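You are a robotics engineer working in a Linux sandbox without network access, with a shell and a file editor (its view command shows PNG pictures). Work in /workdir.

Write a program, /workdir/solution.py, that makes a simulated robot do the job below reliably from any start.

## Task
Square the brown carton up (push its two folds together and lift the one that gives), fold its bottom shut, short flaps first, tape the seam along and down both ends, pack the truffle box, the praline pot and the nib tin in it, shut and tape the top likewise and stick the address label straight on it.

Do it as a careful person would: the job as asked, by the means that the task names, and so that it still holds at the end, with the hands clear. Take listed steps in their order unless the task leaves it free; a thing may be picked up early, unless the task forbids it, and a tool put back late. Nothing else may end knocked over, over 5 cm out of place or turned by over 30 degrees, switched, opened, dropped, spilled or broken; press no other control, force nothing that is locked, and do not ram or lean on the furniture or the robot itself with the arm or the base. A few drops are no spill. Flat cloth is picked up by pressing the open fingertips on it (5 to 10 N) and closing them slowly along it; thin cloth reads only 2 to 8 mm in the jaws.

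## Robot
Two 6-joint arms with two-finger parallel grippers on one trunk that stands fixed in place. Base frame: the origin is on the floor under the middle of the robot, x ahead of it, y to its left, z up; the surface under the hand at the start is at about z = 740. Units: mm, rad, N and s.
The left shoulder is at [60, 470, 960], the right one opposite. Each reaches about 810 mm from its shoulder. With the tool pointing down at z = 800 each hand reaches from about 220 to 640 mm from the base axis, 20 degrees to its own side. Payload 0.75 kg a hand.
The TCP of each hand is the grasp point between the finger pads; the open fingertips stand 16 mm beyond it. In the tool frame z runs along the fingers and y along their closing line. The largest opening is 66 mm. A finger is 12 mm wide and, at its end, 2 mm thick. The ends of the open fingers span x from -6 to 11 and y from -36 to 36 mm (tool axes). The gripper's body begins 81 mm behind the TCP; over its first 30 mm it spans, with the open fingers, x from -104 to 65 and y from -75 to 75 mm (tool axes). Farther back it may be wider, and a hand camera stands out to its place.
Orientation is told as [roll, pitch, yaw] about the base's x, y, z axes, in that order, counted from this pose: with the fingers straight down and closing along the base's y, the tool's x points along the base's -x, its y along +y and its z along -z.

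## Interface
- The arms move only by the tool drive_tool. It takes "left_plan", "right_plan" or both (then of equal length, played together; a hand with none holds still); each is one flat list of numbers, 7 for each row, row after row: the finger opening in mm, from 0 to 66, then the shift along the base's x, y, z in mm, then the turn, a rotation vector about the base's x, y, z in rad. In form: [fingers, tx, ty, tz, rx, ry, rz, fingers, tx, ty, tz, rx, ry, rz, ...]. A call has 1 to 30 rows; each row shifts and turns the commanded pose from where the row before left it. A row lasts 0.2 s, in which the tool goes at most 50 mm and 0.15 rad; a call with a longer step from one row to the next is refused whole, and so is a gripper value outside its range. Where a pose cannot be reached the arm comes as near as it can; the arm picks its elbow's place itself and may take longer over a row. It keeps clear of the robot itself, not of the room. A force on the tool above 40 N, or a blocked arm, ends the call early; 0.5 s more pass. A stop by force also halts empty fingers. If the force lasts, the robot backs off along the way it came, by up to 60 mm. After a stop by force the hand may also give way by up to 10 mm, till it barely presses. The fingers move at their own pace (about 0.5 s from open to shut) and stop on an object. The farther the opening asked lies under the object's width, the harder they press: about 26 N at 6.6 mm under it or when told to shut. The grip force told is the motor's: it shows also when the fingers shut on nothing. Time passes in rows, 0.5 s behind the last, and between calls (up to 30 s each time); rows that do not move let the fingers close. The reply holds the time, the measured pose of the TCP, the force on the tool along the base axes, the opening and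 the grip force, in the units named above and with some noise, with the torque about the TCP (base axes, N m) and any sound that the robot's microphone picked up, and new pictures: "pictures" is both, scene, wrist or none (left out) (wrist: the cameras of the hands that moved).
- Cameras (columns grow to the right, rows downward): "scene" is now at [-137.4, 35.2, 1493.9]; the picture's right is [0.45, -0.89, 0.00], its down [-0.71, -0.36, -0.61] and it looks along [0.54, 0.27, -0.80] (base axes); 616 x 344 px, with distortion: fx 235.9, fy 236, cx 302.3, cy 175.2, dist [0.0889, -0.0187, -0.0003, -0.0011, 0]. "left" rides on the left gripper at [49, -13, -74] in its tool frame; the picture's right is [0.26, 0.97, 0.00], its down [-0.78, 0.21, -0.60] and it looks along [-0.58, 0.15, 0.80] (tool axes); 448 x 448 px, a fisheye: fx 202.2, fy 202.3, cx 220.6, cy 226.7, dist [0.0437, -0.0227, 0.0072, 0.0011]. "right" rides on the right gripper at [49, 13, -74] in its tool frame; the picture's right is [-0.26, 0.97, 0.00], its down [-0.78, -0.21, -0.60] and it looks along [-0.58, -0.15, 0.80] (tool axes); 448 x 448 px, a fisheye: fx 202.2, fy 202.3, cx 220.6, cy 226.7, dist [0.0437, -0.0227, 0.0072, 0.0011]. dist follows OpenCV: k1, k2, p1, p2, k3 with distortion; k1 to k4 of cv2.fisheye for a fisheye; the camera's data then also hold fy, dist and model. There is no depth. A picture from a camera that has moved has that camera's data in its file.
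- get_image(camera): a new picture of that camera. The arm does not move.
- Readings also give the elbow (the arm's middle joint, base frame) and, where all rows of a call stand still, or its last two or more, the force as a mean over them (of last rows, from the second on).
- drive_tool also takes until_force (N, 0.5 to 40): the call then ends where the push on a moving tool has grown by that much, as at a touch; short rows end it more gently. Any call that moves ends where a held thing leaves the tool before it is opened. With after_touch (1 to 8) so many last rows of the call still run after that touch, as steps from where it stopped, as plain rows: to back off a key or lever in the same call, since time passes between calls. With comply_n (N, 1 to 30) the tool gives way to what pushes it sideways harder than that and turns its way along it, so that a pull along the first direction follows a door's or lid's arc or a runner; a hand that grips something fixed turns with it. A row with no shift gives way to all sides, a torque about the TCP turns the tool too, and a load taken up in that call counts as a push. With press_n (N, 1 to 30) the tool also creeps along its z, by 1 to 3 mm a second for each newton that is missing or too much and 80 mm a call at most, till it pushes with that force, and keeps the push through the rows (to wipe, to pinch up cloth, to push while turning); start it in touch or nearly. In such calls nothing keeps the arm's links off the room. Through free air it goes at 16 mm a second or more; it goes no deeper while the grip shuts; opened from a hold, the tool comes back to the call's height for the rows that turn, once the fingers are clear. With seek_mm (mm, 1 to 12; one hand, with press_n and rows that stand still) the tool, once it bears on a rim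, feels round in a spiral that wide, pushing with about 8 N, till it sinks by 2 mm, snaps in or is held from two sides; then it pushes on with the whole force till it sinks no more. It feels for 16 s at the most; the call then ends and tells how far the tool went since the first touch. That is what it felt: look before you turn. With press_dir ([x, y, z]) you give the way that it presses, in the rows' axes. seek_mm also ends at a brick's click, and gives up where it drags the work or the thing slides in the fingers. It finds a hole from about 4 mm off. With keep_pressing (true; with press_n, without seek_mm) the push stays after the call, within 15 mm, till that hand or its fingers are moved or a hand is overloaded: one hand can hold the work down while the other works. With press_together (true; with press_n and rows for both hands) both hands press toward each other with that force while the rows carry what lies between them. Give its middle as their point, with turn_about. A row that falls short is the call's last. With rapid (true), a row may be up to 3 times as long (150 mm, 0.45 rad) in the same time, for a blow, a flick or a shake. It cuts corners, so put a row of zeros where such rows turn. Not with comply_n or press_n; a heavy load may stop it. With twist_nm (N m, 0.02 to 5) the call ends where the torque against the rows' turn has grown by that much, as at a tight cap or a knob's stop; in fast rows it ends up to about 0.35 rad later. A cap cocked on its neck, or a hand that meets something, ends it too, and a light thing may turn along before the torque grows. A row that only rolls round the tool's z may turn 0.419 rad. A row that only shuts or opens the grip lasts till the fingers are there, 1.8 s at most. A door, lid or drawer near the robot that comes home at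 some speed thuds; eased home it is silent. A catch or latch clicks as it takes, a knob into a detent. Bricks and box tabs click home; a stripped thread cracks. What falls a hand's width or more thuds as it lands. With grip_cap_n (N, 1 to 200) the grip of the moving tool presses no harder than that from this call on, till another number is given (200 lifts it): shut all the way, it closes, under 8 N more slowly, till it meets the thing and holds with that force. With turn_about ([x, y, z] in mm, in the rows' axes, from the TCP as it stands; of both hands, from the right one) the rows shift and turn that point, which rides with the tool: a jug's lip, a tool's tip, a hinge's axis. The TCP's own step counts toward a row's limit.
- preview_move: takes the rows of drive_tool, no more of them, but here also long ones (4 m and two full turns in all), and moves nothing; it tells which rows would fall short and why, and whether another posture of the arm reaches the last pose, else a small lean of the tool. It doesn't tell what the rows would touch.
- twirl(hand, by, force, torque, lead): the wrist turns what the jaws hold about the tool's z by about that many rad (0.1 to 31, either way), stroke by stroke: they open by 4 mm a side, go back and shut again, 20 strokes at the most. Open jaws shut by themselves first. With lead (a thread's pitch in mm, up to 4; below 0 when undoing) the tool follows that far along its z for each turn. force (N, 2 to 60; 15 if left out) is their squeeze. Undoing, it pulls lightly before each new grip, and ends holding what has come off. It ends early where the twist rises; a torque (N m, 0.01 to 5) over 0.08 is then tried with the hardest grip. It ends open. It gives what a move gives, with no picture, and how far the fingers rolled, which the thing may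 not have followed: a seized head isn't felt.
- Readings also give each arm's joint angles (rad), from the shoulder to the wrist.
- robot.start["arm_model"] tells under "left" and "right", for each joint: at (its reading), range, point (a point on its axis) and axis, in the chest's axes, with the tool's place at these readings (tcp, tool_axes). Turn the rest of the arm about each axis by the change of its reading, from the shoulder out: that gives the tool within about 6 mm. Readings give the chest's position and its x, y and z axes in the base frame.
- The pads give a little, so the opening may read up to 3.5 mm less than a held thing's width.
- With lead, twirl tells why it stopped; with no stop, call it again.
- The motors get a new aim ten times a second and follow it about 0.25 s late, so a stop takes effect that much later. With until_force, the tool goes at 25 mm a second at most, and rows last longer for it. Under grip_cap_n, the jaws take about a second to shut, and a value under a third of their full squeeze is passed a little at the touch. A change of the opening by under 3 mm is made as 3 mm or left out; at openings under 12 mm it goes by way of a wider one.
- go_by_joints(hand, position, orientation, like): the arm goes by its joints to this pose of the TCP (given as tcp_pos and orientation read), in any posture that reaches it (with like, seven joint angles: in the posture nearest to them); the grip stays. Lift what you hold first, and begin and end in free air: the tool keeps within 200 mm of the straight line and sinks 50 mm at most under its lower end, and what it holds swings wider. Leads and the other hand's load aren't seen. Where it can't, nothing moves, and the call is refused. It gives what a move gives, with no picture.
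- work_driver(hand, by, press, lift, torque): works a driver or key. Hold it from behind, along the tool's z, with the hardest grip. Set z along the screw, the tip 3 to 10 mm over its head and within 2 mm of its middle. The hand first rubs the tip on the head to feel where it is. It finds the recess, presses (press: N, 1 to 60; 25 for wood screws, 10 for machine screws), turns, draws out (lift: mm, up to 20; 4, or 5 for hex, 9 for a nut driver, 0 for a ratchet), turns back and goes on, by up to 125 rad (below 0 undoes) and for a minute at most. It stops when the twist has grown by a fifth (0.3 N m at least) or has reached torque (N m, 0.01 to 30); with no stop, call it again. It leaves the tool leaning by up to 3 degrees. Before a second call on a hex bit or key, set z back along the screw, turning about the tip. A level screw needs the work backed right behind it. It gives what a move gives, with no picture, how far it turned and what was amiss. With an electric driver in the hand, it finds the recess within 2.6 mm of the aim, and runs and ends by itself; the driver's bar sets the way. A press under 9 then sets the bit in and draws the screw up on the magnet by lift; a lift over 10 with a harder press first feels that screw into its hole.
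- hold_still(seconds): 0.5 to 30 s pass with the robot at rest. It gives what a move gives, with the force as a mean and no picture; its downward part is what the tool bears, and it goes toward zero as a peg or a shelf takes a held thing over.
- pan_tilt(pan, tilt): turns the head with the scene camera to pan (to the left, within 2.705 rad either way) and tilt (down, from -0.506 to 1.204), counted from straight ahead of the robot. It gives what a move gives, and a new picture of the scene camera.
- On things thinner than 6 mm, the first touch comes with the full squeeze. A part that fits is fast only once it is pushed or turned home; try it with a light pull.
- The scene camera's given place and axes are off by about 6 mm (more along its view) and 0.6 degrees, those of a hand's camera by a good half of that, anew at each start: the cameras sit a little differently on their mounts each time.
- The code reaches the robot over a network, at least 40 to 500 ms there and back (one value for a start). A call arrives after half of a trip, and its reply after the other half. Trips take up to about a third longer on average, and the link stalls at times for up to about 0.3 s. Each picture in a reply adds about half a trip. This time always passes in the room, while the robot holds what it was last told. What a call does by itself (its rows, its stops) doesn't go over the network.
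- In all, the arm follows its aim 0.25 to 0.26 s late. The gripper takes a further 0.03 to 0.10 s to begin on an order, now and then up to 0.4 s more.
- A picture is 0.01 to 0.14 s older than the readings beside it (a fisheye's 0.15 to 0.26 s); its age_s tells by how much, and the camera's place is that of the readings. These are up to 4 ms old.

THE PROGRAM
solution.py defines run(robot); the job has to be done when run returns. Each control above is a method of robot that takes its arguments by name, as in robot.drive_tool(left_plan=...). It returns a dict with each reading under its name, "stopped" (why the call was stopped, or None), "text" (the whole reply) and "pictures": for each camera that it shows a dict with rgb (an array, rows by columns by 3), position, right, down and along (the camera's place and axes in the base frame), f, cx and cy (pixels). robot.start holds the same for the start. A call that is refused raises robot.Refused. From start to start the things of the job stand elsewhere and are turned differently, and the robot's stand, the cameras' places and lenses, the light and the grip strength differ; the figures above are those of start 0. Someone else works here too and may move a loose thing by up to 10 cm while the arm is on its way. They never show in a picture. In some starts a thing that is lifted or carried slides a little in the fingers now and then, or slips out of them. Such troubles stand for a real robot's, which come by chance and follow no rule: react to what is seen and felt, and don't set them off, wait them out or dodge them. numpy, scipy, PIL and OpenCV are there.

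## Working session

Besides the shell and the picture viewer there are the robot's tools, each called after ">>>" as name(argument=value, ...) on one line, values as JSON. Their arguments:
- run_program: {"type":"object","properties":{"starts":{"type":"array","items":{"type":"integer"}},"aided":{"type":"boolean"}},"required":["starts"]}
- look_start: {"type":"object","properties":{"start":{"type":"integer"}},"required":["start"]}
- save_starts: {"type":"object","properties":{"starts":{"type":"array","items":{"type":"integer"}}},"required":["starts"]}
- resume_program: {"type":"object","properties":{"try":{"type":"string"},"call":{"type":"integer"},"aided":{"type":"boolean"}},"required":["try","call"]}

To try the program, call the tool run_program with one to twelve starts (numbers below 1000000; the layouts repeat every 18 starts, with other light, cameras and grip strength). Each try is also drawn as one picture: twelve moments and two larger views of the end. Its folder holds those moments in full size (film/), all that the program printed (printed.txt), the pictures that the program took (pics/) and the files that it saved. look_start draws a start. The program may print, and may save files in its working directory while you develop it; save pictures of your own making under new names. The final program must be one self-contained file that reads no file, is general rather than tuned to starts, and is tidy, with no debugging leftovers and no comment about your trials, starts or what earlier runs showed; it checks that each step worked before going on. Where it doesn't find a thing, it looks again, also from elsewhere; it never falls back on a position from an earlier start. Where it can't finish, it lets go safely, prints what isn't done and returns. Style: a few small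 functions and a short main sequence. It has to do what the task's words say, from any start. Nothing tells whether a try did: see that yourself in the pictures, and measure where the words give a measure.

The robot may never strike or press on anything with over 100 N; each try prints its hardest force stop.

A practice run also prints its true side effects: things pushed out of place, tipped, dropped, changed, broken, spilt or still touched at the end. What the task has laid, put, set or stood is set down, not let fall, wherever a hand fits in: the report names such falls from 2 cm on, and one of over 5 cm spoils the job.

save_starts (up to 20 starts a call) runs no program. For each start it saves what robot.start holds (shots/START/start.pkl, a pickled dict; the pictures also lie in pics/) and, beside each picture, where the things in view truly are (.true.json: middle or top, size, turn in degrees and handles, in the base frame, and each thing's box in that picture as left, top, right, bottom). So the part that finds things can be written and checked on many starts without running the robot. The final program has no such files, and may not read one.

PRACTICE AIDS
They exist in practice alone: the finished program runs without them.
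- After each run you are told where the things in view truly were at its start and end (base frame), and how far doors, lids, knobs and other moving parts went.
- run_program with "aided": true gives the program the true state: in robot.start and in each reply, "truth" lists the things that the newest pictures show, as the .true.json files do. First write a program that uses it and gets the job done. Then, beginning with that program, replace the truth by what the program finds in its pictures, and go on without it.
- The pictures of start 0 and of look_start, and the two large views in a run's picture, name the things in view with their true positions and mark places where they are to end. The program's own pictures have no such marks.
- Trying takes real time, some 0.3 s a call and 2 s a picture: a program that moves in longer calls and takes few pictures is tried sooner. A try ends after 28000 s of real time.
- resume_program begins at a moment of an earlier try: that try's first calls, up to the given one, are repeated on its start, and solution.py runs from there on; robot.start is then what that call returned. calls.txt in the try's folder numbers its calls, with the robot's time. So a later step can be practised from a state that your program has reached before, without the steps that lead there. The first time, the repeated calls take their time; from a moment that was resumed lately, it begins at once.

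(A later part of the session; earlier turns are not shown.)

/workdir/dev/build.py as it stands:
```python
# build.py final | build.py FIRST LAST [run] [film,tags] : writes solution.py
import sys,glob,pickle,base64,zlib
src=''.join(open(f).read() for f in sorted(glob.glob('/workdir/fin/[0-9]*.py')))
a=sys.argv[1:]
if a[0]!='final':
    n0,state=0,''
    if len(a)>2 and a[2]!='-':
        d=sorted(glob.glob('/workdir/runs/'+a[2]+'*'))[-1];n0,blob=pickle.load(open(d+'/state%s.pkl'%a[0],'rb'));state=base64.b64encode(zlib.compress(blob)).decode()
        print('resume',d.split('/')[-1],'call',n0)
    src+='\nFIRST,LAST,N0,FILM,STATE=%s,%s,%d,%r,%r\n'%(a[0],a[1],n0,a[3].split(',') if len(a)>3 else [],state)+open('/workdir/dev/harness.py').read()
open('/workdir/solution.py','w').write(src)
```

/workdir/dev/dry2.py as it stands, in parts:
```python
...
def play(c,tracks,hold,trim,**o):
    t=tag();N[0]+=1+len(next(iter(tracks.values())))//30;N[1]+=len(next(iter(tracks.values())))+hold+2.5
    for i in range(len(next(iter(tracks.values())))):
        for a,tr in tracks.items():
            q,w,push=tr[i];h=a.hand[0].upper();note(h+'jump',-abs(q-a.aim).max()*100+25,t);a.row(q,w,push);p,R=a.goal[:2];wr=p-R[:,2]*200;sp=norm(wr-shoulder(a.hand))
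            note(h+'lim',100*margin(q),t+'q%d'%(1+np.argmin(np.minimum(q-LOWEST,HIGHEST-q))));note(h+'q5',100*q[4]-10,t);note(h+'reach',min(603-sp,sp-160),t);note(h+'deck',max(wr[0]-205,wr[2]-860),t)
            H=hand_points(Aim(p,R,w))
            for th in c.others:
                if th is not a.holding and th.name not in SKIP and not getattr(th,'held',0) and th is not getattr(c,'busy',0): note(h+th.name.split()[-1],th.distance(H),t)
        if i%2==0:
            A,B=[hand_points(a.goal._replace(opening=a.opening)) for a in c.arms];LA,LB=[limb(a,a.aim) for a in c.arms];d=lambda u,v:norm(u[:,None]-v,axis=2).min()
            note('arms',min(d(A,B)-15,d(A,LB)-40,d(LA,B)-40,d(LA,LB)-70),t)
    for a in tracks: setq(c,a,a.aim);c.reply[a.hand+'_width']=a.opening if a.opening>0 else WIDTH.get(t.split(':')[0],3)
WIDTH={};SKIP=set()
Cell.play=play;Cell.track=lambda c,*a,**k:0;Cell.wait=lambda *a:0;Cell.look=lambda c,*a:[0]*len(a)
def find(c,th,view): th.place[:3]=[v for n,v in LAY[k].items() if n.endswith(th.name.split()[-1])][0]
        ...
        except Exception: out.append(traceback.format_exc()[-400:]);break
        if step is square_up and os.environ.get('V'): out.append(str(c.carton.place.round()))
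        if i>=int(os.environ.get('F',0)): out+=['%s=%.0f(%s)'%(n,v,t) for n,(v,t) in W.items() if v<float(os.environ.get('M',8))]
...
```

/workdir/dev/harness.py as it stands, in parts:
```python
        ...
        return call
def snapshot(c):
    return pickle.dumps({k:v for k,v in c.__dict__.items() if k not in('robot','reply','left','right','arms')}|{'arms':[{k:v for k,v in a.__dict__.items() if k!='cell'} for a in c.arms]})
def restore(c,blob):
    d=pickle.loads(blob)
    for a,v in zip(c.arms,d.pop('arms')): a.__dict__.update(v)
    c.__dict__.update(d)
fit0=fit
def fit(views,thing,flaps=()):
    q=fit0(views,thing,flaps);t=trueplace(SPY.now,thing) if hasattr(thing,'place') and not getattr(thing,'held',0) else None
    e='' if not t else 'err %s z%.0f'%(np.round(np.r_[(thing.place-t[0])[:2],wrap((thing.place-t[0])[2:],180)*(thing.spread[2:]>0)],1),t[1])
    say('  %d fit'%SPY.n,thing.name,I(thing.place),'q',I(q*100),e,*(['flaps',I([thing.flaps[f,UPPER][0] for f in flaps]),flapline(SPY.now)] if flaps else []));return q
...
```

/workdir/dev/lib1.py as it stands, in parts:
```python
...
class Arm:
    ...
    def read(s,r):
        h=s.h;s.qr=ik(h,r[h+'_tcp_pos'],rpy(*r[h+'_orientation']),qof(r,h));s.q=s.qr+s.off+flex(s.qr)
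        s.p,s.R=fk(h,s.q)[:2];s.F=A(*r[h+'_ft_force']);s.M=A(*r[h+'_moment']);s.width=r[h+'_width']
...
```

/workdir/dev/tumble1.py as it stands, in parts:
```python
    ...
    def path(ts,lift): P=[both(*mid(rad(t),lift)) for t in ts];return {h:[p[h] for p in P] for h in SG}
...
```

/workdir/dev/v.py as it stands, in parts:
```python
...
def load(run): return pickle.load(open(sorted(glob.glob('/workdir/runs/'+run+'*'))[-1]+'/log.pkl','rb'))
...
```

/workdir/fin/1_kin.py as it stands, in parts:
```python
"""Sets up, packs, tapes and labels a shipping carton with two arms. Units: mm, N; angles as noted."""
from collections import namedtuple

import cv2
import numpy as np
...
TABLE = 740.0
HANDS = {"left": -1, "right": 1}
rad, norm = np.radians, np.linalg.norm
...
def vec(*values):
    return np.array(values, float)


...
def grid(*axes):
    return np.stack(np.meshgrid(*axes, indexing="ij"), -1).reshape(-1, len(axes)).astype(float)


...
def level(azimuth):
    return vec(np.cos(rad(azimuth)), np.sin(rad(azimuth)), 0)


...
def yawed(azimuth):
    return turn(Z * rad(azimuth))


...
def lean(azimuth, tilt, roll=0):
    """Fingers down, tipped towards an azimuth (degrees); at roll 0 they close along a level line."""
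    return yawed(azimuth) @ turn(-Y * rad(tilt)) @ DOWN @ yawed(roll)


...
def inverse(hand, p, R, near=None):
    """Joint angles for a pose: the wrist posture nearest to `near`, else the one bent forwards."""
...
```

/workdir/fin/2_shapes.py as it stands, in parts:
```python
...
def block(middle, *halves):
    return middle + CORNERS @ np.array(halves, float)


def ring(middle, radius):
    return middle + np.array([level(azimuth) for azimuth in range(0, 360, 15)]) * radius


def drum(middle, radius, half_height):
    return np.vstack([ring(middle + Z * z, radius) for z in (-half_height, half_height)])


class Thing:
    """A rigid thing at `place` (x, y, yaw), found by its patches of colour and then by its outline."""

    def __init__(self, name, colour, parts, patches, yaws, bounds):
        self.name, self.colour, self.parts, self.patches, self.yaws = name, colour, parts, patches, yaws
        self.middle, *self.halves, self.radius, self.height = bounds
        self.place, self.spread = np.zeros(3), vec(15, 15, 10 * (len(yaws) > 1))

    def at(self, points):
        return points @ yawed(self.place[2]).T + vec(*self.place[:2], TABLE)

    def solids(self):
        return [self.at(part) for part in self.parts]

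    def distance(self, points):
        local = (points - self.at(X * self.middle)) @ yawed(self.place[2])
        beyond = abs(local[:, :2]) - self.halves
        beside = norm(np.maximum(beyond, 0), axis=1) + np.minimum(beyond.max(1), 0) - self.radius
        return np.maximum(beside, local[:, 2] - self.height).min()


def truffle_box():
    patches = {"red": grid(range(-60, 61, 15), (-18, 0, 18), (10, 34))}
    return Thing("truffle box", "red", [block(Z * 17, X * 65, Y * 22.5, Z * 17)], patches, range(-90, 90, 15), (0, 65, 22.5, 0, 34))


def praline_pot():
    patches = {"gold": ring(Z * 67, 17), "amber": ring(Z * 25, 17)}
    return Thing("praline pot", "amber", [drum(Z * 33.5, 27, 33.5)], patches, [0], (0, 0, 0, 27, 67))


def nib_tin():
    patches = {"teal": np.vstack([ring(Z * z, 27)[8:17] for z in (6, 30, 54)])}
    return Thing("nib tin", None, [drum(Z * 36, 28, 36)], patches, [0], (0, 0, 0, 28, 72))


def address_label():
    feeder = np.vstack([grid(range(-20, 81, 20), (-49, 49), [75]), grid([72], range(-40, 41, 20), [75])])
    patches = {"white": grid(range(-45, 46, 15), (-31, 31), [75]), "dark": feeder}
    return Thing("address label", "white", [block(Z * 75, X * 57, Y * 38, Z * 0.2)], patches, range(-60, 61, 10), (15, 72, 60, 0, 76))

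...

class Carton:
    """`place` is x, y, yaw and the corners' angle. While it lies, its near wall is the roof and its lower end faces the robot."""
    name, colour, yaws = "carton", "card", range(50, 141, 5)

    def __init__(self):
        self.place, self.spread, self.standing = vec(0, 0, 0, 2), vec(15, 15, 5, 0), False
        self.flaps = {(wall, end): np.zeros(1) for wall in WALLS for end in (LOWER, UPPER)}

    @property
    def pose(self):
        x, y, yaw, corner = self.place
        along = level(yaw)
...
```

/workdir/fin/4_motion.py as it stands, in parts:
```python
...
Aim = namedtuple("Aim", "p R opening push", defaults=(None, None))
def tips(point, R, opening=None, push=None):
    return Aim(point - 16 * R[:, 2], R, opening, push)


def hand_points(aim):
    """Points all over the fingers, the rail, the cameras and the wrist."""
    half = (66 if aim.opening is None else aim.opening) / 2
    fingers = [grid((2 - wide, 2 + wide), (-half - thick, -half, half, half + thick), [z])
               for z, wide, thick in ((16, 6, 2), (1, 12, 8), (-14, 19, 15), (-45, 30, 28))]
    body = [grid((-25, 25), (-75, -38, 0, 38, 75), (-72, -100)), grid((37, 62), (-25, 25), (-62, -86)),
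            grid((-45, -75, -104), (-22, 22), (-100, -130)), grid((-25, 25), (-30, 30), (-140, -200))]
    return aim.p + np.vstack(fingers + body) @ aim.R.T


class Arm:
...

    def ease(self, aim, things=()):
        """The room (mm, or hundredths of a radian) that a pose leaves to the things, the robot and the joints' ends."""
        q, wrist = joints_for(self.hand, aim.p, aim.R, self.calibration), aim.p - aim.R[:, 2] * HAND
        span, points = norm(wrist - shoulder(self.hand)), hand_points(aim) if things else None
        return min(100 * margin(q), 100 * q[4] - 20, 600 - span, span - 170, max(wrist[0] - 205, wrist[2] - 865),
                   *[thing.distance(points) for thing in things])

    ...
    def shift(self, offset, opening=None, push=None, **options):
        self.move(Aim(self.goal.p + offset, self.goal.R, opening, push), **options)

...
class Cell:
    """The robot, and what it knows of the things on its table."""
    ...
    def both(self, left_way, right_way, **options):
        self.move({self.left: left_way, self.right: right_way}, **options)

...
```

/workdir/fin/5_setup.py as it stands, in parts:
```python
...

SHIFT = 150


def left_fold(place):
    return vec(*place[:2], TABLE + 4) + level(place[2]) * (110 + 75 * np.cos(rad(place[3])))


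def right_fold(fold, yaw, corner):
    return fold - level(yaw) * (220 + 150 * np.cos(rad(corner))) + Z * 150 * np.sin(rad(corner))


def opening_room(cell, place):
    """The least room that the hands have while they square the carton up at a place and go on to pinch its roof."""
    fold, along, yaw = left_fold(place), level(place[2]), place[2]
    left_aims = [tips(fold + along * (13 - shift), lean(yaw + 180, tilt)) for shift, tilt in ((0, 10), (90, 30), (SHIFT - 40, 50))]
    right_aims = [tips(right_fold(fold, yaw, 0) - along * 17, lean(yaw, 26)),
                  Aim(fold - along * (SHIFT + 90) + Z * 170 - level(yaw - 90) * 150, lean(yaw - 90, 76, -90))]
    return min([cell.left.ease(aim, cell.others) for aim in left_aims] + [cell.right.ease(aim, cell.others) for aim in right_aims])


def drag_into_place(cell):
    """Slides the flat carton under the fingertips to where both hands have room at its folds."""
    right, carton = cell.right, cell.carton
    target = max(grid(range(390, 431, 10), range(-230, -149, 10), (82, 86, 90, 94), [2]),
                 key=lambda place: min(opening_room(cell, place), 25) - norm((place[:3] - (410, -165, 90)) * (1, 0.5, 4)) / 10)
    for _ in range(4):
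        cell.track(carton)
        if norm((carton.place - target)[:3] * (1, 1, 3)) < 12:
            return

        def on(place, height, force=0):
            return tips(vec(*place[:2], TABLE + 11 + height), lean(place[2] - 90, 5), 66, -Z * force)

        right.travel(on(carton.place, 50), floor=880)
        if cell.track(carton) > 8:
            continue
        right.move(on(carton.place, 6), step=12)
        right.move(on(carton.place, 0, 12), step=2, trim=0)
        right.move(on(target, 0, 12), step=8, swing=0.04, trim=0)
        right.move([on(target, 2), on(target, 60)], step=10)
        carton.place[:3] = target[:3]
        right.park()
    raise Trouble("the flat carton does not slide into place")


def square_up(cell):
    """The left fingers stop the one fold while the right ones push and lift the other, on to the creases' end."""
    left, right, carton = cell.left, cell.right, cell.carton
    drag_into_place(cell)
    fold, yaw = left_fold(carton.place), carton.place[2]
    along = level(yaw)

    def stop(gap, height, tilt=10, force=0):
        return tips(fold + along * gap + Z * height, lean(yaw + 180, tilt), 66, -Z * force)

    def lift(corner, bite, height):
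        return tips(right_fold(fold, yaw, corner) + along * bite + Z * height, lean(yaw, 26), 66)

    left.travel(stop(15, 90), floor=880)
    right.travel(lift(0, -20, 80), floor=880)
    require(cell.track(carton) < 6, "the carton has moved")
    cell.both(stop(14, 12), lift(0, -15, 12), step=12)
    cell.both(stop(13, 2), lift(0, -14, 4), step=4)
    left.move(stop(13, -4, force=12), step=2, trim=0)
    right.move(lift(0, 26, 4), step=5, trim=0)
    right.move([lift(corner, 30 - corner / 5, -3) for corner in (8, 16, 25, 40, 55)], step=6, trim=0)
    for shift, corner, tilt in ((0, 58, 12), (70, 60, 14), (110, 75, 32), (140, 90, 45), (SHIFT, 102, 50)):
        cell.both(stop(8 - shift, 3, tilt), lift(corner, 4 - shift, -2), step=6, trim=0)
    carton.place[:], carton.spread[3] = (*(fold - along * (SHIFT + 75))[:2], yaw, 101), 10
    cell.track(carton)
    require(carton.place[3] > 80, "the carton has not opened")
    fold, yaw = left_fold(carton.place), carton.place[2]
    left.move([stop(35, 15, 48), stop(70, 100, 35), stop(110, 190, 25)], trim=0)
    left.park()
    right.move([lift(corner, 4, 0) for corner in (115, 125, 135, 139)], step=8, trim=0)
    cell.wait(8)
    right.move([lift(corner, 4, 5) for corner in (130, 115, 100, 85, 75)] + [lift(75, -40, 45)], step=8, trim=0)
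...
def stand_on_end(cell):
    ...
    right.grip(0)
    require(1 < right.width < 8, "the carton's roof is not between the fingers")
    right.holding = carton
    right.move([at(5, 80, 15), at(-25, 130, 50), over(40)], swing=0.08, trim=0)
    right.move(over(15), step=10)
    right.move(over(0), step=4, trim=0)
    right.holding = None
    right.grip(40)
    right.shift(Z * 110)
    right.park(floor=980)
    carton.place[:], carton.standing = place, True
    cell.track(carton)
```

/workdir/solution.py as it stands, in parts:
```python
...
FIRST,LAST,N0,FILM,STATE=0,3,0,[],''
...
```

```bash
cd /workdir && python3 - <<'E'
s=open('fin/2_shapes.py').read()
a=s.index('class Thing:');b=s.index('class Carton:')
s=s[:a]+'''class Thing:
    """A rigid thing at `place` (x, y, yaw). It is found by its patches of colour, then by the outline of its parts."""

    def __init__(self, name, colour, patches, yaws, parts, other_parts=()):
        self.name, self.colour, self.patches, self.yaws = name, colour, patches, yaws
        self.parts, self.bulk, self.size = parts, [*parts, *other_parts], parts[0].max(0)
        self.place, self.spread = np.zeros(3), vec(15, 15, 10 * (len(yaws) > 1))

    def at(self, points):
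        return points @ yawed(self.place[2]).T + vec(*self.place[:2], TABLE)

    def solids(self):
        return [self.at(part) for part in self.parts]


def distance(thing, points):
    """How near any of the points comes to a thing, from the side or from above."""
    reach = (points - vec(*thing.place[:2], TABLE)) @ yawed(thing.place[2]) @ OUTWARDS.T
    return min((reach - (part @ OUTWARDS.T).max(0)).max(1).min() for part in thing.bulk)


def truffle_box():
    patches = {"red": grid(range(-60, 61, 15), (-18, 0, 18), (10, 34))}
    return Thing("truffle box", "red", patches, range(-90, 90, 15), [block(Z * 17, X * 65, Y * 22.5, Z * 17)])


def praline_pot():
    return Thing("praline pot", "amber", {"gold": ring(Z * 67, 17), "amber": ring(Z * 25, 17)}, [0], [drum(Z * 33.5, 27, 33.5)])


def nib_tin():
    patches = {"teal": np.vstack([ring(Z * z, 27)[8:17] for z in (6, 30, 54)])}
    return Thing("nib tin", None, patches, [0], [drum(Z * 36, 28, 36)])


def address_label():
    border = np.vstack([grid(range(-20, 81, 20), (-49, 49), [75]), grid([72], range(-40, 41, 20), [75])])
    patches = {"white": grid(range(-45, 46, 15), (-31, 31), [75]), "dark": border}
    sheet, feeder = block(Z * 75, X * 57, Y * 38, Z * 0.2), block(vec(27, 0, 37), X * 60, Y * 60, Z * 37)
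    return Thing("address label", "white", patches, range(-60, 61, 10), [sheet], [feeder])


GUN_AXIS, GUN_ROLL, GUN_ROLLER = 29.0, vec(35, 7.5, 0), vec(141.5, -51, 0)
GUN_HANDLE = block(vec(-90, -17, 0), X * 63.5, Y * 11, Z * 16)


def tape_gun():
    patches = {"red": np.vstack([grid(range(-145, -30, 10), [-17], [40]), ring(GUN_ROLL + Z * 56, 22)[::2]]),
               "orange": ring(GUN_ROLL + Z * 53, 47)}
    parts = [drum(GUN_ROLL + Z * GUN_AXIS, 55, 24), GUN_HANDLE + Z * GUN_AXIS]
    return Thing("tape gun", "amber", patches, range(-60, 61, 6), parts, [block(vec(110, -30, GUN_AXIS), X * 45, Y * 35, Z * 27)])


'''+s[b:]
a=s.index('    def distance(self, points):\n        p, R = self.pose')
s=s[:a].rstrip()+'\n\n\n'
s=s.replace('''    name, colour, yaws = "carton", "card", range(50, 141, 5)
''','''    name, colour, yaws, bulk = "carton", "card", range(50, 141, 5), [block(Z * 87, X * 114, Y * 79, Z * 87)]
''')
s=s.replace('''def drum(''','''OUTWARDS = np.vstack([ring(0 * Z, 1), Z])


def drum(''')
a=s.index('OUTWARDS = ');blk=s[a:s.index('def drum(')];s=s.replace(blk,'');s=s.replace('class Thing:',blk+'class Thing:')
open('fin/2_shapes.py','w').write(s)
s=open('fin/4_motion.py').read();s=s.replace('thing.distance(points)','distance(thing, points)');open('fin/4_motion.py','w').write(s)
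s=open('dev/dry2.py').read();s=s.replace('th.distance(H)','distance(th,H)');open('dev/dry2.py','w').write(s)
s=open('fin/5_setup.py').read();s=s.replace('    right.shift(Z * 110)\n','');
s=s.replace('tips(fold + along * (13 - shift), lean','tips(fold + along * (13 - shift) - Z * 4, lean')
open('fin/5_setup.py','w').write(s)
E
cat > /tmp/t.py <<'E'
exec(open('/workdir/dev/v.py').read())
LAY=pickle.load(open('/workdir/dev/layouts.pkl','rb'))
class F: start=pickle.load(open('/workdir/shots/0/start.pkl','rb'))
for k in (0,4,10,14):
    c=Cell(F)
    for th in c.others: th.place[:3]=[v for n,v in LAY[k].items() if n.endswith(th.name.split()[-1])][0]
    for y in (-160,-190,-220):
        place=vec(400,y,90,2);fold, along, yaw = left_fold(place), level(place[2]), place[2]
        L=[tips(fold + along * (13 - shift)-4*Z, lean(yaw + 180, tilt)) for shift, tilt in ((0, 10), (90, 30), (SHIFT - 40, 50))]
        R=[tips(right_fold(fold, yaw, 0) - along * 17, lean(yaw, 26)),Aim(fold - along * (SHIFT + 90) + Z * 170 - level(yaw - 90) * 150, lean(yaw - 90, 76, -90))]
        print(k,y,[(round(c.left.ease(a)),round(c.left.ease(a,c.others))) for a in L],[(round(c.right.ease(a)),round(c.right.ease(a,c.others))) for a in R],inverse('right',*R[1][:2]))
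E
python3 /tmp/t.py
```

```text
0 -160 [(36, 2), (26, 26), (24, 24)] [(46, 19), (43, 43)] [ 1.59  0.25  2.47 -1.45  1.35  1.14]
0 -190 [(28, 24), (17, 17), (17, 17)] [(49, 4), (32, 32)] [ 1.59  0.2   2.58 -1.46  1.35  1.19]
0 -220 [(19, 19), (6, 6), (9, 9)] [(53, 2), (22, 22)] [ 1.59  0.15  2.68 -1.47  1.34  1.25]
4 -160 [(36, -1), (26, 26), (24, 18)] [(46, 19), (43, 43)] [ 1.59  0.25  2.47 -1.45  1.35  1.14]
4 -190 [(28, 4), (17, 17), (17, 17)] [(49, 2), (32, 32)] [ 1.59  0.2   2.58 -1.46  1.35  1.19]
4 -220 [(19, 19), (6, 6), (9, 9)] [(53, 0), (22, 22)] [ 1.59  0.15  2.68 -1.47  1.34  1.25]
10 -160 [(36, -6), (26, 21), (24, 4)] [(46, 18), (43, 43)] [ 1.59  0.25  2.47 -1.45  1.35  1.14]
10 -190 [(28, -3), (17, 17), (17, 17)] [(49, 2), (32, 32)] [ 1.59  0.2   2.58 -1.46  1.35  1.19]
10 -220 [(19, 18), (6, 6), (9, 9)] [(53, -8), (22, 22)] [ 1.59  0.15  2.68 -1.47  1.34  1.25]
14 -160 [(36, -17), (26, 7), (24, 6)] [(46, 44), (43, 43)] [ 1.59  0.25  2.47 -1.45  1.35  1.14]
14 -190 [(28, -12), (17, 17), (17, 14)] [(49, 19), (32, 32)] [ 1.59  0.2   2.58 -1.46  1.35  1.19]
14 -220 [(19, 7), (6, 6), (9, 9)] [(53, 11), (22, 22)] [ 1.59  0.15  2.68 -1.47  1.34  1.25]
```

```bash
cd /workdir && python3 - <<'E'
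s=open('fin/4_motion.py').read()
s=s.replace('''def hand_points(aim):
    """Points all over the fingers, the rail, the cameras and the wrist."""
    half = (66 if aim.opening is None else aim.opening) / 2
    fingers = [grid((2 - wide, 2 + wide), (-half - thick, -half, half, half + thick), [z])
               for z, wide, thick in ((16, 6, 2), (1, 12, 8), (-14, 19, 15), (-45, 30, 28))]
    body = [grid((-25, 25), (-75, -38, 0, 38, 75), (-72, -100)), grid((37, 62), (-25, 25), (-62, -86)),
            grid((-45, -75, -104), (-22, 22), (-100, -130)), grid((-25, 25), (-30, 30), (-140, -200))]
    return aim.p + np.vstack(fingers + body) @ aim.R.T
''','''@cache
def hand_shape(hand, opening):
    """Points all over the fingers, the rail, the cameras and the wrist."""
    half = (66 if opening is None else opening) / 2
    fingers = [grid((2 - wide, 2 + wide), (-half - thick, -half, half, half + thick), [z])
               for z, wide, thick in ((16, 6, 2), (1, 12, 8), (-14, 19, 15), (-45, 30, 28))]
    camera = grid((36, 62), (-14, 14), (-60, -86)) + Y * 13 * HANDS[hand]
    return np.vstack([*fingers, camera, grid((-25, 25), (-75, -38, 0, 38, 75), (-72, -100)),
                      grid((-45, -75, -104), (-22, 22), (-100, -130)), grid((-25, 25), (-30, 30), (-140, -200))])
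''')
s=s.replace('''    def ease(self''','''    def points(self, aim):
        return aim.p + hand_shape(self.hand, aim.opening) @ aim.R.T

    def ease(self''').replace('hand_points(aim) if things else None','self.points(aim)').replace('hand_points(Aim','self.points(Aim')
open('fin/4_motion.py','w').write(s)
s=open('fin/1_kin.py').read();s=s.replace('namedtuple\n','namedtuple\nfrom functools import cache\n',1);open('fin/1_kin.py','w').write(s)
s=open('dev/dry2.py').read();s=s.replace('hand_points(','a.points(');open('dev/dry2.py','w').write(s)
s=open('fin/5_setup.py').read().replace('hand_points(','arm.points(').replace('SHIFT = 150\n\n\n','')
a=s.index('def opening_room');b=s.index('def drag_into')
s=s[:a]+'''def opening_room(cell, place):
    """The room that the hands have beside the folds of the flat carton at a place."""
    fold, along, yaw = left_fold(place), level(place[2]), place[2]
    return min(cell.left.ease(tips(fold + along * 14 - Z * 4, lean(yaw + 180, 2)), cell.others),
               cell.right.ease(tips(right_fold(fold, yaw, 0) - along * 12 + Z * 4, lean(yaw, 26)), cell.others))


'''+s[b:]
s=s.replace('grid(range(390, 431, 10), range(-230, -149, 10), (82, 86, 90, 94), [2])','grid(range(380, 431, 10), range(-230, -149, 10), (86, 90, 94, 98), [2])')
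s=s.replace('min(opening_room(cell, place), 25) - norm((place[:3] - (410, -165, 90)) * (1, 0.5, 4)) / 10','min(opening_room(cell, place), 25) - norm((place[:3] - (405, -170, 90)) * (1, 0.5, 3)) / 15')
s=s.replace('tilt=10, force=0','tilt=2, force=0').replace('lift(0, -20, 80)','lift(0, -12, 80)').replace('lift(0, -15, 12)','lift(0, -12, 14)').replace('lift(0, -14, 4)','lift(0, -12, 4)')
s=s.replace('''(8, 16, 25, 40, 55)], step=6, trim=0)
    for shift, corner, tilt in ((0, 58, 12), (70, 60, 14), (110, 75, 32), (140, 90, 45), (SHIFT, 102, 50)):
        cell.both(stop(8 - shift, 3, tilt), lift(corner, 4 - shift, -2), step=6, trim=0)
    carton.place[:], carton.spread[3] = (*(fold - along * (SHIFT + 75))[:2], yaw, 101), 10''','''(8, 16, 25, 42)], step=6, trim=0)
    for share, corner, tilt in ((0, 44, 2), (0.3, 52, 7), (0.55, 60, 14), (0.75, 75, 32), (0.95, 90, 45), (1, 102, 50)):
        shift = share * (fold[1] + 115)
        cell.both(stop(8 - shift, 3, tilt), lift(corner, 4 - shift, -2), step=6, trim=0)
    carton.place[:], carton.spread[3] = (*(fold - along * (shift + 95))[:2], yaw, 101), 10''')
s=s.replace('''    along = level(yaw)

    def stop''','''    along = level(yaw)

    def stop''')
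open('fin/5_setup.py','w').write(s)
E
python3 - <<'E'
import re
s=open('/workdir/dev/dry2.py').read()
s=s.replace("Cell.play=play;","d0=drag_into_place\ndef drag_into_place(c): d0(c);c.dragged=c.carton.place[:3].copy()\nCell.play=play;").replace("str(c.carton.place.round())","str(c.dragged)")
open('/workdir/dev/dry2.py','w').write(s)
E
V=1 M=10 python3 dev/dry2.py | sed 's/square_up/sq/g;s/| calls.*//'
```

```text
0 [ 380. -180.   90.] Rjump=4(stand_on_end:146) 
1 [ 390. -190.   86.] Llim=9(sq:111q2) Rjump=5(stand_on_end:146) 
2 [ 400. -170.   90.] Rjump=4(stand_on_end:146) 
3 [ 400. -170.   90.] Rjump=4(stand_on_end:146) 
4 [ 380. -180.   86.] Rjump=4(stand_on_end:146) 
5 [ 400. -180.   94.] Ljump=10(sq:111) Rjump=4(stand_on_end:146) 
6 [ 380. -190.   90.] Rjump=4(stand_on_end:146) 
7 [ 390. -150.   94.] Rjump=3(stand_on_end:146) 
8 [ 380. -180.   94.] Ljump=8(sq:111) Rjump=3(stand_on_end:146) 
9 [ 400. -170.   90.] Rjump=4(stand_on_end:146) 
10 [ 380. -180.   98.] Ljump=4(sq:111) Rjump=3(stand_on_end:146) 
11 [ 380. -190.   90.] Rjump=4(stand_on_end:146) 
12 [ 400. -150.   90.] Rjump=4(stand_on_end:146) 
13 [ 400. -150.   86.] Rjump=5(stand_on_end:146) 
14 [ 380. -210.   94.] Ljump=7(sq:111) Rjump=4(stand_on_end:146) 
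15 [ 400. -150.   90.] Rjump=4(stand_on_end:146) 
16 [ 380. -180.   90.] Rjump=4(stand_on_end:146) 
17 [ 400. -160.   86.] Rjump=5(stand_on_end:146) 
```

```bash
cd /workdir && python3 dev/build.py 0 3 - square_up,stand_on
```

```text
(no output)
```

>>> run_program(starts=[0,6,13,14], aided=true)

```text
start 0: the program ran to its end; ended at 0 s after 0 calls; force stops 0; side effects: none; picture: runs/065_start0/film.png
truly, at the start (base frame, mm): truffle box middle [578.0, 88.0, 757.0], turned 3.0 degrees; brown carton inside top [438.0, -55.0, 818.0], turned -90.0 degrees; praline pot middle [405.0, 134.0, 773.0], turned 6.0 degrees; nib tin middle [380.0, 346.0, 776.0], turned 5.0 degrees; address label middle [615.0, 200.0, 815.0], turned -90.0 degrees; brown carton left bottom flap middle [398.0, -20.0, 748.0], turned to 0.0 degrees (shut 90.0, open 0.0); brown carton front bottom flap middle [394.0, -55.0, 742.0], turned to 0.0 degrees (shut 90.0, open 0.0); brown carton back bottom flap middle [394.0, -205.0, 751.0], turned to 0.0 degrees (shut 90.0, open 0.0); brown carton left wall middle [480.0, -20.0, 748.0], turned to 2.0 degrees (shut 90.0, open 0.0); brown carton back wall middle [480.0, -205.0, 751.0], turned to 178.0 degrees (shut 90.0, open 0.0); brown carton left top flap middle [562.0, -20.0, 748.0], turned to 0.0 degrees (shut 90.0, open 0.0); brown carton front top flap middle [566.0, -55.0, 742.0], turned to 0.0 degrees (shut 90.0, open 0.0)
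truly, at the end (base frame, mm): truffle box middle [578.0, 88.0, 757.0], turned 3.0 degrees; brown carton inside top [438.0, -55.0, 818.0], turned -90.0 degrees; praline pot middle [405.0, 134.0, 773.0], turned 6.0 degrees; nib tin middle [380.0, 346.0, 776.0], turned 5.0 degrees; address label middle [615.0, 200.0, 815.0], turned -90.0 degrees; brown carton left bottom flap middle [398.0, -20.0, 748.0], turned to 0.0 degrees (shut 90.0, open 0.0); brown carton front bottom flap middle [394.0, -55.0, 742.0], turned to 0.0 degrees (shut 90.0, open 0.0); brown carton back bottom flap middle [394.0, -205.0, 751.0], turned to 0.0 degrees (shut 90.0, open 0.0); brown carton left wall middle [480.0, -20.0, 748.0], turned to 2.0 degrees (shut 90.0, open 0.0); brown carton back wall middle [480.0, -205.0, 751.0], turned to 178.0 degrees (shut 90.0, open 0.0); brown carton left top flap middle [562.0, -20.0, 748.0], turned to 0.0 degrees (shut 90.0, open 0.0); brown carton front top flap middle [566.0, -55.0, 742.0], turned to 0.0 degrees (shut 90.0, open 0.0)
truly, parts that move: brown carton left bottom flap turns from 90 (shut) to 0 (open) degrees: 0 at the start, 0 to 0 on the way, 0 at the end; brown carton front bottom flap turns from 90 (shut) to 0 (open) degrees: 0 at the start, 0 to 0 on the way, 0 at the end; brown carton back bottom flap turns from 90 (shut) to 0 (open) degrees: 0 at the start, 0 to 0 on the way, 0 at the end; brown carton left wall turns from 90 (shut) to 0 (open) degrees: 2 at the start, 2 to 2 on the way, 2 at the end; brown carton back wall turns from 90 (shut) to 0 (open) degrees: 178 at the start, 178 to 178 on the way, 178 at the end; brown carton left top flap turns from 90 (shut) to 0 (open) degrees: 0 at the start, 0 to 0 on the way, 0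 at the end; brown carton front top flap turns from 90 (shut) to 0 (open) degrees: 0 at the start, 0 to 0 on the way, 0 at the end
abort

start 6: the program ran to its end; ended at 0 s after 0 calls; force stops 0; side effects: none; picture: runs/065_start6/film.png
truly, at the start (base frame, mm): brown carton middle [395.0, -111.0, 742.0], turned -66.0 degrees; truffle box middle [475.0, 250.0, 757.0], turned 8.0 degrees; brown carton inside top [356.0, -128.0, 818.0], turned -66.0 degrees; praline pot middle [395.0, 113.0, 773.0], turned 51.0 degrees; nib tin middle [267.0, 304.0, 776.0], turned -92.0 degrees; address label middle [569.0, 57.0, 815.0], turned -67.0 degrees; brown carton left bottom flap middle [305.0, -112.0, 748.0], turned to 0.0 degrees (shut 90.0, open 0.0); brown carton front bottom flap middle [316.0, -146.0, 742.0], turned to 0.0 degrees (shut 90.0, open 0.0); brown carton left wall middle [380.0, -79.0, 748.0], turned to 2.0 degrees (shut 90.0, open 0.0); brown carton back bottom flap middle [376.0, -283.0, 751.0], turned to 0.0 degrees (shut 90.0, open 0.0); brown carton left top flap middle [456.0, -46.0, 748.0], turned to 0.0 degrees (shut 90.0, open 0.0); brown carton front top flap middle [474.0, -76.0, 742.0], turned to 0.0 degrees (shut 90.0, open 0.0); brown carton back wall middle [455.0, -248.0, 751.0], turned to 178.0 degrees (shut 90.0, open 0.0); brown carton back top flap middle [534.0, -213.0, 751.0], turned to 0.0 degrees (shut 90.0, open 0.0); label feeder middle [593.0, 67.0, 777.0], turned -67.0 degrees
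truly, at the end (base frame, mm): brown carton middle [395.0, -111.0, 742.0], turned -66.0 degrees; truffle box middle [475.0, 250.0, 757.0], turned 8.0 degrees; brown carton inside top [356.0, -128.0, 818.0], turned -66.0 degrees; praline pot middle [395.0, 113.0, 773.0], turned 51.0 degrees; nib tin middle [267.0, 304.0, 776.0], turned -92.0 degrees; address label middle [569.0, 57.0, 815.0], turned -67.0 degrees; brown carton left bottom flap middle [305.0, -112.0, 748.0], turned to 0.0 degrees (shut 90.0, open 0.0); brown carton front bottom flap middle [316.0, -146.0, 742.0], turned to 0.0 degrees (shut 90.0, open 0.0); brown carton left wall middle [380.0, -79.0, 748.0], turned to 2.0 degrees (shut 90.0, open 0.0); brown carton back bottom flap middle [376.0, -283.0, 751.0], turned to 0.0 degrees (shut 90.0, open 0.0); brown carton left top flap middle [456.0, -46.0, 748.0], turned to 0.0 degrees (shut 90.0, open 0.0); brown carton front top flap middle [474.0, -76.0, 742.0], turned to 0.0 degrees (shut 90.0, open 0.0); brown carton back wall middle [455.0, -248.0, 751.0], turned to 178.0 degrees (shut 90.0, open 0.0); brown carton back top flap middle [534.0, -213.0, 751.0], turned to 0.0 degrees (shut 90.0, open 0.0); label feeder middle [593.0, 67.0, 777.0], turned -67.0 degrees
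truly, parts that move: brown carton left bottom flap turns from 90 (shut) to 0 (open) degrees: 0 at the start, 0 to 0 on the way, 0 at the end; brown carton front bottom flap turns from 90 (shut) to 0 (open) degrees: 0 at the start, 0 to 0 on the way, 0 at the end; brown carton left wall turns from 90 (shut) to 0 (open) degrees: 2 at the start, 2 to 2 on the way, 2 at the end; brown carton back bottom flap turns from 90 (shut) to 0 (open) degrees: 0 at the start, 0 to 0 on the way, 0 at the end; brown carton left top flap turns from 90 (shut) to 0 (open) degrees: 0 at the start, 0 to 0 on the way, 0 at the end; brown carton front top flap turns from 90 (shut) to 0 (open) degrees: 0 at the start, 0 to 0 on the way, 0 at the end; brown carton back wall turns from 90 (shut) to 0 (open) degrees: 178 at the start, 178 to 178 on the way, 178 at the end; brown carton back top flap turns from 90 (shut) to 0 (open) degrees: 0 at the start, 0 to 0 on the way, 0 at the end
abort

start 13: the program ran to its end; ended at 0 s after 0 calls; force stops 0; side effects: none; picture: runs/065_start13/film.png
truly, at the start (base frame, mm): truffle box middle [370.0, 202.0, 757.0], turned 4.0 degrees; brown carton inside top [383.0, -21.0, 818.0], turned -115.0 degrees; praline pot middle [352.0, 289.0, 773.0], turned 96.0 degrees; nib tin middle [491.0, 276.0, 776.0], turned 103.0 degrees; address label middle [620.0, 119.0, 815.0], turned -105.0 degrees; brown carton back bottom flap middle [279.0, -138.0, 751.0], turned to 0.0 degrees (shut 90.0, open 0.0); brown carton front bottom flap middle [343.0, -2.0, 742.0], turned to 0.0 degrees (shut 90.0, open 0.0); brown carton left bottom flap middle [361.0, 28.0, 748.0], turned to 0.0 degrees (shut 90.0, open 0.0); brown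 carton back wall middle [357.0, -174.0, 751.0], turned to 178.0 degrees (shut 90.0, open 0.0); brown carton left wall middle [436.0, -7.0, 748.0], turned to 2.0 degrees (shut 90.0, open 0.0); brown carton back top flap middle [435.0, -211.0, 751.0], turned to 0.0 degrees (shut 90.0, open 0.0); brown carton front top flap middle [499.0, -75.0, 742.0], turned to 0.0 degrees (shut 90.0, open 0.0); brown carton left top flap middle [511.0, -42.0, 748.0], turned to 0.0 degrees (shut 90.0, open 0.0); label feeder middle [645.0, 112.0, 777.0], turned -105.0 degrees
truly, at the end (base frame, mm): truffle box middle [370.0, 202.0, 757.0], turned 4.0 degrees; brown carton inside top [383.0, -21.0, 818.0], turned -115.0 degrees; praline pot middle [352.0, 289.0, 773.0], turned 96.0 degrees; nib tin middle [491.0, 276.0, 776.0], turned 103.0 degrees; address label middle [620.0, 119.0, 815.0], turned -105.0 degrees; brown carton back bottom flap middle [279.0, -138.0, 751.0], turned to 0.0 degrees (shut 90.0, open 0.0); brown carton front bottom flap middle [343.0, -2.0, 742.0], turned to 0.0 degrees (shut 90.0, open 0.0); brown carton left bottom flap middle [361.0, 28.0, 748.0], turned to 0.0 degrees (shut 90.0, open 0.0); brown carton back wall middle [357.0, -174.0, 751.0], turned to 178.0 degrees (shut 90.0, open 0.0); brown carton left wall middle [436.0, -7.0, 748.0], turned to 2.0 degrees (shut 90.0, open 0.0); brown carton back top flap middle [435.0, -211.0, 751.0], turned to 0.0 degrees (shut 90.0, open 0.0); brown carton front top flap middle [499.0, -75.0, 742.0], turned to 0.0 degrees (shut 90.0, open 0.0); brown carton left top flap middle [511.0, -42.0, 748.0], turned to 0.0 degrees (shut 90.0, open 0.0); label feeder middle [645.0, 112.0, 777.0], turned -105.0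 degrees
truly, parts that move: brown carton back bottom flap turns from 90 (shut) to 0 (open) degrees: 0 at the start, 0 to 0 on the way, 0 at the end; brown carton front bottom flap turns from 90 (shut) to 0 (open) degrees: 0 at the start, 0 to 0 on the way, 0 at the end; brown carton left bottom flap turns from 90 (shut) to 0 (open) degrees: 0 at the start, 0 to 0 on the way, 0 at the end; brown carton back wall turns from 90 (shut) to 0 (open) degrees: 178 at the start, 178 to 178 on the way, 178 at the end; brown carton left wall turns from 90 (shut) to 0 (open) degrees: 2 at the start, 2 to 2 on the way, 2 at the end; brown carton back top flap turns from 90 (shut) to 0 (open) degrees: 0 at the start, 0 to 0 on the way, 0 at the end; brown carton front top flap turns from 90 (shut) to 0 (open) degrees: 0 at the start, 0 to 0 on the way, 0 at the end; brown carton left top flap turns from 90 (shut) to 0 (open) degrees: 0 at the start, 0 to 0 on the way, 0 at the end
abort

start 14: the program ran to its end; ended at 0 s after 0 calls; force stops 0; side effects: none; picture: runs/065_start14/film.png
truly, at the start (base frame, mm): truffle box middle [400.0, 187.0, 757.0], turned 78.0 degrees; brown carton inside top [481.0, -128.0, 818.0], turned -106.0 degrees; praline pot middle [458.0, 61.0, 773.0], turned -46.0 degrees; nib tin middle [616.0, 263.0, 776.0], turned 177.0 degrees; address label middle [637.0, 104.0, 815.0], turned -70.0 degrees; brown carton front bottom flap middle [438.0, -115.0, 742.0], turned to 0.0 degrees (shut 90.0, open 0.0); brown carton left bottom flap middle [452.0, -82.0, 748.0], turned to 0.0 degrees (shut 90.0, open 0.0); brown carton back bottom flap middle [396.0, -259.0, 751.0], turned to 0.0 degrees (shut 90.0, open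 0.0); brown carton left wall middle [531.0, -106.0, 748.0], turned to 2.0 degrees (shut 90.0, open 0.0); brown carton back wall middle [479.0, -283.0, 751.0], turned to 178.0 degrees (shut 90.0, open 0.0); brown carton front top flap middle [604.0, -164.0, 742.0], turned to 0.0 degrees (shut 90.0, open 0.0); brown carton left top flap middle [610.0, -129.0, 748.0], turned to 0.0 degrees (shut 90.0, open 0.0); brown carton back top flap middle [562.0, -308.0, 751.0], turned to 0.0 degrees (shut 90.0, open 0.0); label feeder middle [662.0, 113.0, 777.0], turned -70.0 degrees; red tape gun middle [481.0, -527.0, 769.0], turned 8.0 degrees
truly, at the end (base frame, mm): truffle box middle [400.0, 187.0, 757.0], turned 78.0 degrees; brown carton inside top [481.0, -128.0, 818.0], turned -106.0 degrees; praline pot middle [458.0, 61.0, 773.0], turned -46.0 degrees; nib tin middle [616.0, 263.0, 776.0], turned 177.0 degrees; address label middle [637.0, 104.0, 815.0], turned -70.0 degrees; brown carton front bottom flap middle [438.0, -115.0, 742.0], turned to 0.0 degrees (shut 90.0, open 0.0); brown carton left bottom flap middle [452.0, -82.0, 748.0], turned to 0.0 degrees (shut 90.0, open 0.0); brown carton back bottom flap middle [396.0, -259.0, 751.0], turned to 0.0 degrees (shut 90.0, open 0.0); brown carton left wall middle [531.0, -106.0, 748.0], turned to 2.0 degrees (shut 90.0, open 0.0); brown carton back wall middle [479.0, -283.0, 751.0], turned to 178.0 degrees (shut 90.0, open 0.0); brown carton front top flap middle [604.0, -164.0, 742.0], turned to 0.0 degrees (shut 90.0, open 0.0); brown carton left top flap middle [610.0, -129.0, 748.0], turned to 0.0 degrees (shut 90.0, open 0.0); brown carton back top flap middle [562.0, -308.0, 751.0], turned to 0.0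 degrees (shut 90.0, open 0.0); label feeder middle [662.0, 113.0, 777.0], turned -70.0 degrees; red tape gun middle [481.0, -527.0, 769.0], turned 8.0 degrees
truly, parts that move: brown carton front bottom flap turns from 90 (shut) to 0 (open) degrees: 0 at the start, 0 to 0 on the way, 0 at the end; brown carton left bottom flap turns from 90 (shut) to 0 (open) degrees: 0 at the start, 0 to 0 on the way, 0 at the end; brown carton back bottom flap turns from 90 (shut) to 0 (open) degrees: 0 at the start, 0 to 0 on the way, 0 at the end; brown carton left wall turns from 90 (shut) to 0 (open) degrees: 2 at the start, 2 to 2 on the way, 2 at the end; brown carton back wall turns from 90 (shut) to 0 (open) degrees: 178 at the start, 178 to 178 on the way, 178 at the end; brown carton front top flap turns from 90 (shut) to 0 (open) degrees: 0 at the start, 0 to 0 on the way, 0 at the end; brown carton left top flap turns from 90 (shut) to 0 (open) degrees: 0 at the start, 0 to 0 on the way, 0 at the end; brown carton back top flap turns from 90 (shut) to 0 (open) degrees: 0 at the start, 0 to 0 on the way, 0 at the end
abort
```

```bash
cd /workdir && cat runs/065_start0/log.txt | tail -8
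```

```text
ABORT c.arms]})
           ~~~~~~~~~~~~^^^^^^^^^^^^^^^^^^^^^^^^^^^^^^^^^^^^^^^^^^^^^^^^^^^^^^^^^^^^^^^^^^^^^^^^^^^^^^^^^^^^^^^^^^^^^^^^^^^^^^^^^^^^^^^^^^^^^^^^^^^^^^^^^^^^^^^^^^^^^^^^^^^^^^^^^^^^^^^^^^^^
_pickle.PicklingError: Can't pickle <class '<run_path>.Carton'>: import of module '<run_path>' failed

== end call 0 cpu 0
```

```bash
cd /workdir && python3 - <<'E'
s=open('dev/harness.py').read()
a=s.index('def snapshot');b=s.index('fit0=fit')
s=s[:a]+'''def snapshot(c):
    keep=lambda o,*no:{k:v for k,v in o.__dict__.items() if k not in no}
    return pickle.dumps({'cal':c.calibrations,'things':[keep(t,'patches','parts','bulk') for t in(c.carton,*c.others)],'arms':[keep(a,'cell','holding') for a in c.arms],
        'holding':[a.holding and a.holding.name for a in c.arms],'cell':keep(c,'robot','reply','left','right','arms','calibrations','carton','gun','label','goods'),'names':[t.name for t in(c.carton,*c.others)]})
def restore(c,blob):
    d=pickle.loads(blob);T={t.name:t for t in(c.carton,*c.others)};c.calibrations=d['cal'];c.__dict__.update(d['cell'])
    for n,v in zip(d['names'],d['things']): T[n].__dict__.update(v)
    c.goods=[g for g in c.goods if g.name in d['names']]
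    for a,v,h in zip(c.arms,d['arms'],d['holding']): a.__dict__.update(v);a.holding=T.get(h)
'''+s[b:]
open('dev/harness.py','w').write(s)
E
cat > dev/smoke.py <<'E'
# runs solution.py against a stub that returns the start's pictures: catches harness errors
import runpy,pickle,os,sys,numpy as np
os.chdir('/tmp');S=runpy.run_path('/workdir/solution.py');G=S['run'].__globals__
class F:
    Refused=ZeroDivisionError;start=pickle.load(open('/workdir/shots/0/start.pkl','rb'))
    def __getattr__(s,n): return lambda **k:dict(s.start,stopped=None,text='',pictures={c:dict(p) for c,p in s.start['pictures'].items()})
S['run'](F())
if os.path.exists('log.txt'): print(''.join(open('log.txt').readlines()[-4:])[-500:])
E
python3 dev/build.py 0 3 - square_up,stand_on && python3 dev/smoke.py
```

```text
abort
    raise Trouble("the flat carton does not slide into place")
<run_path>.Trouble: the flat carton does not slide into place

== end call 96 cpu 11
```

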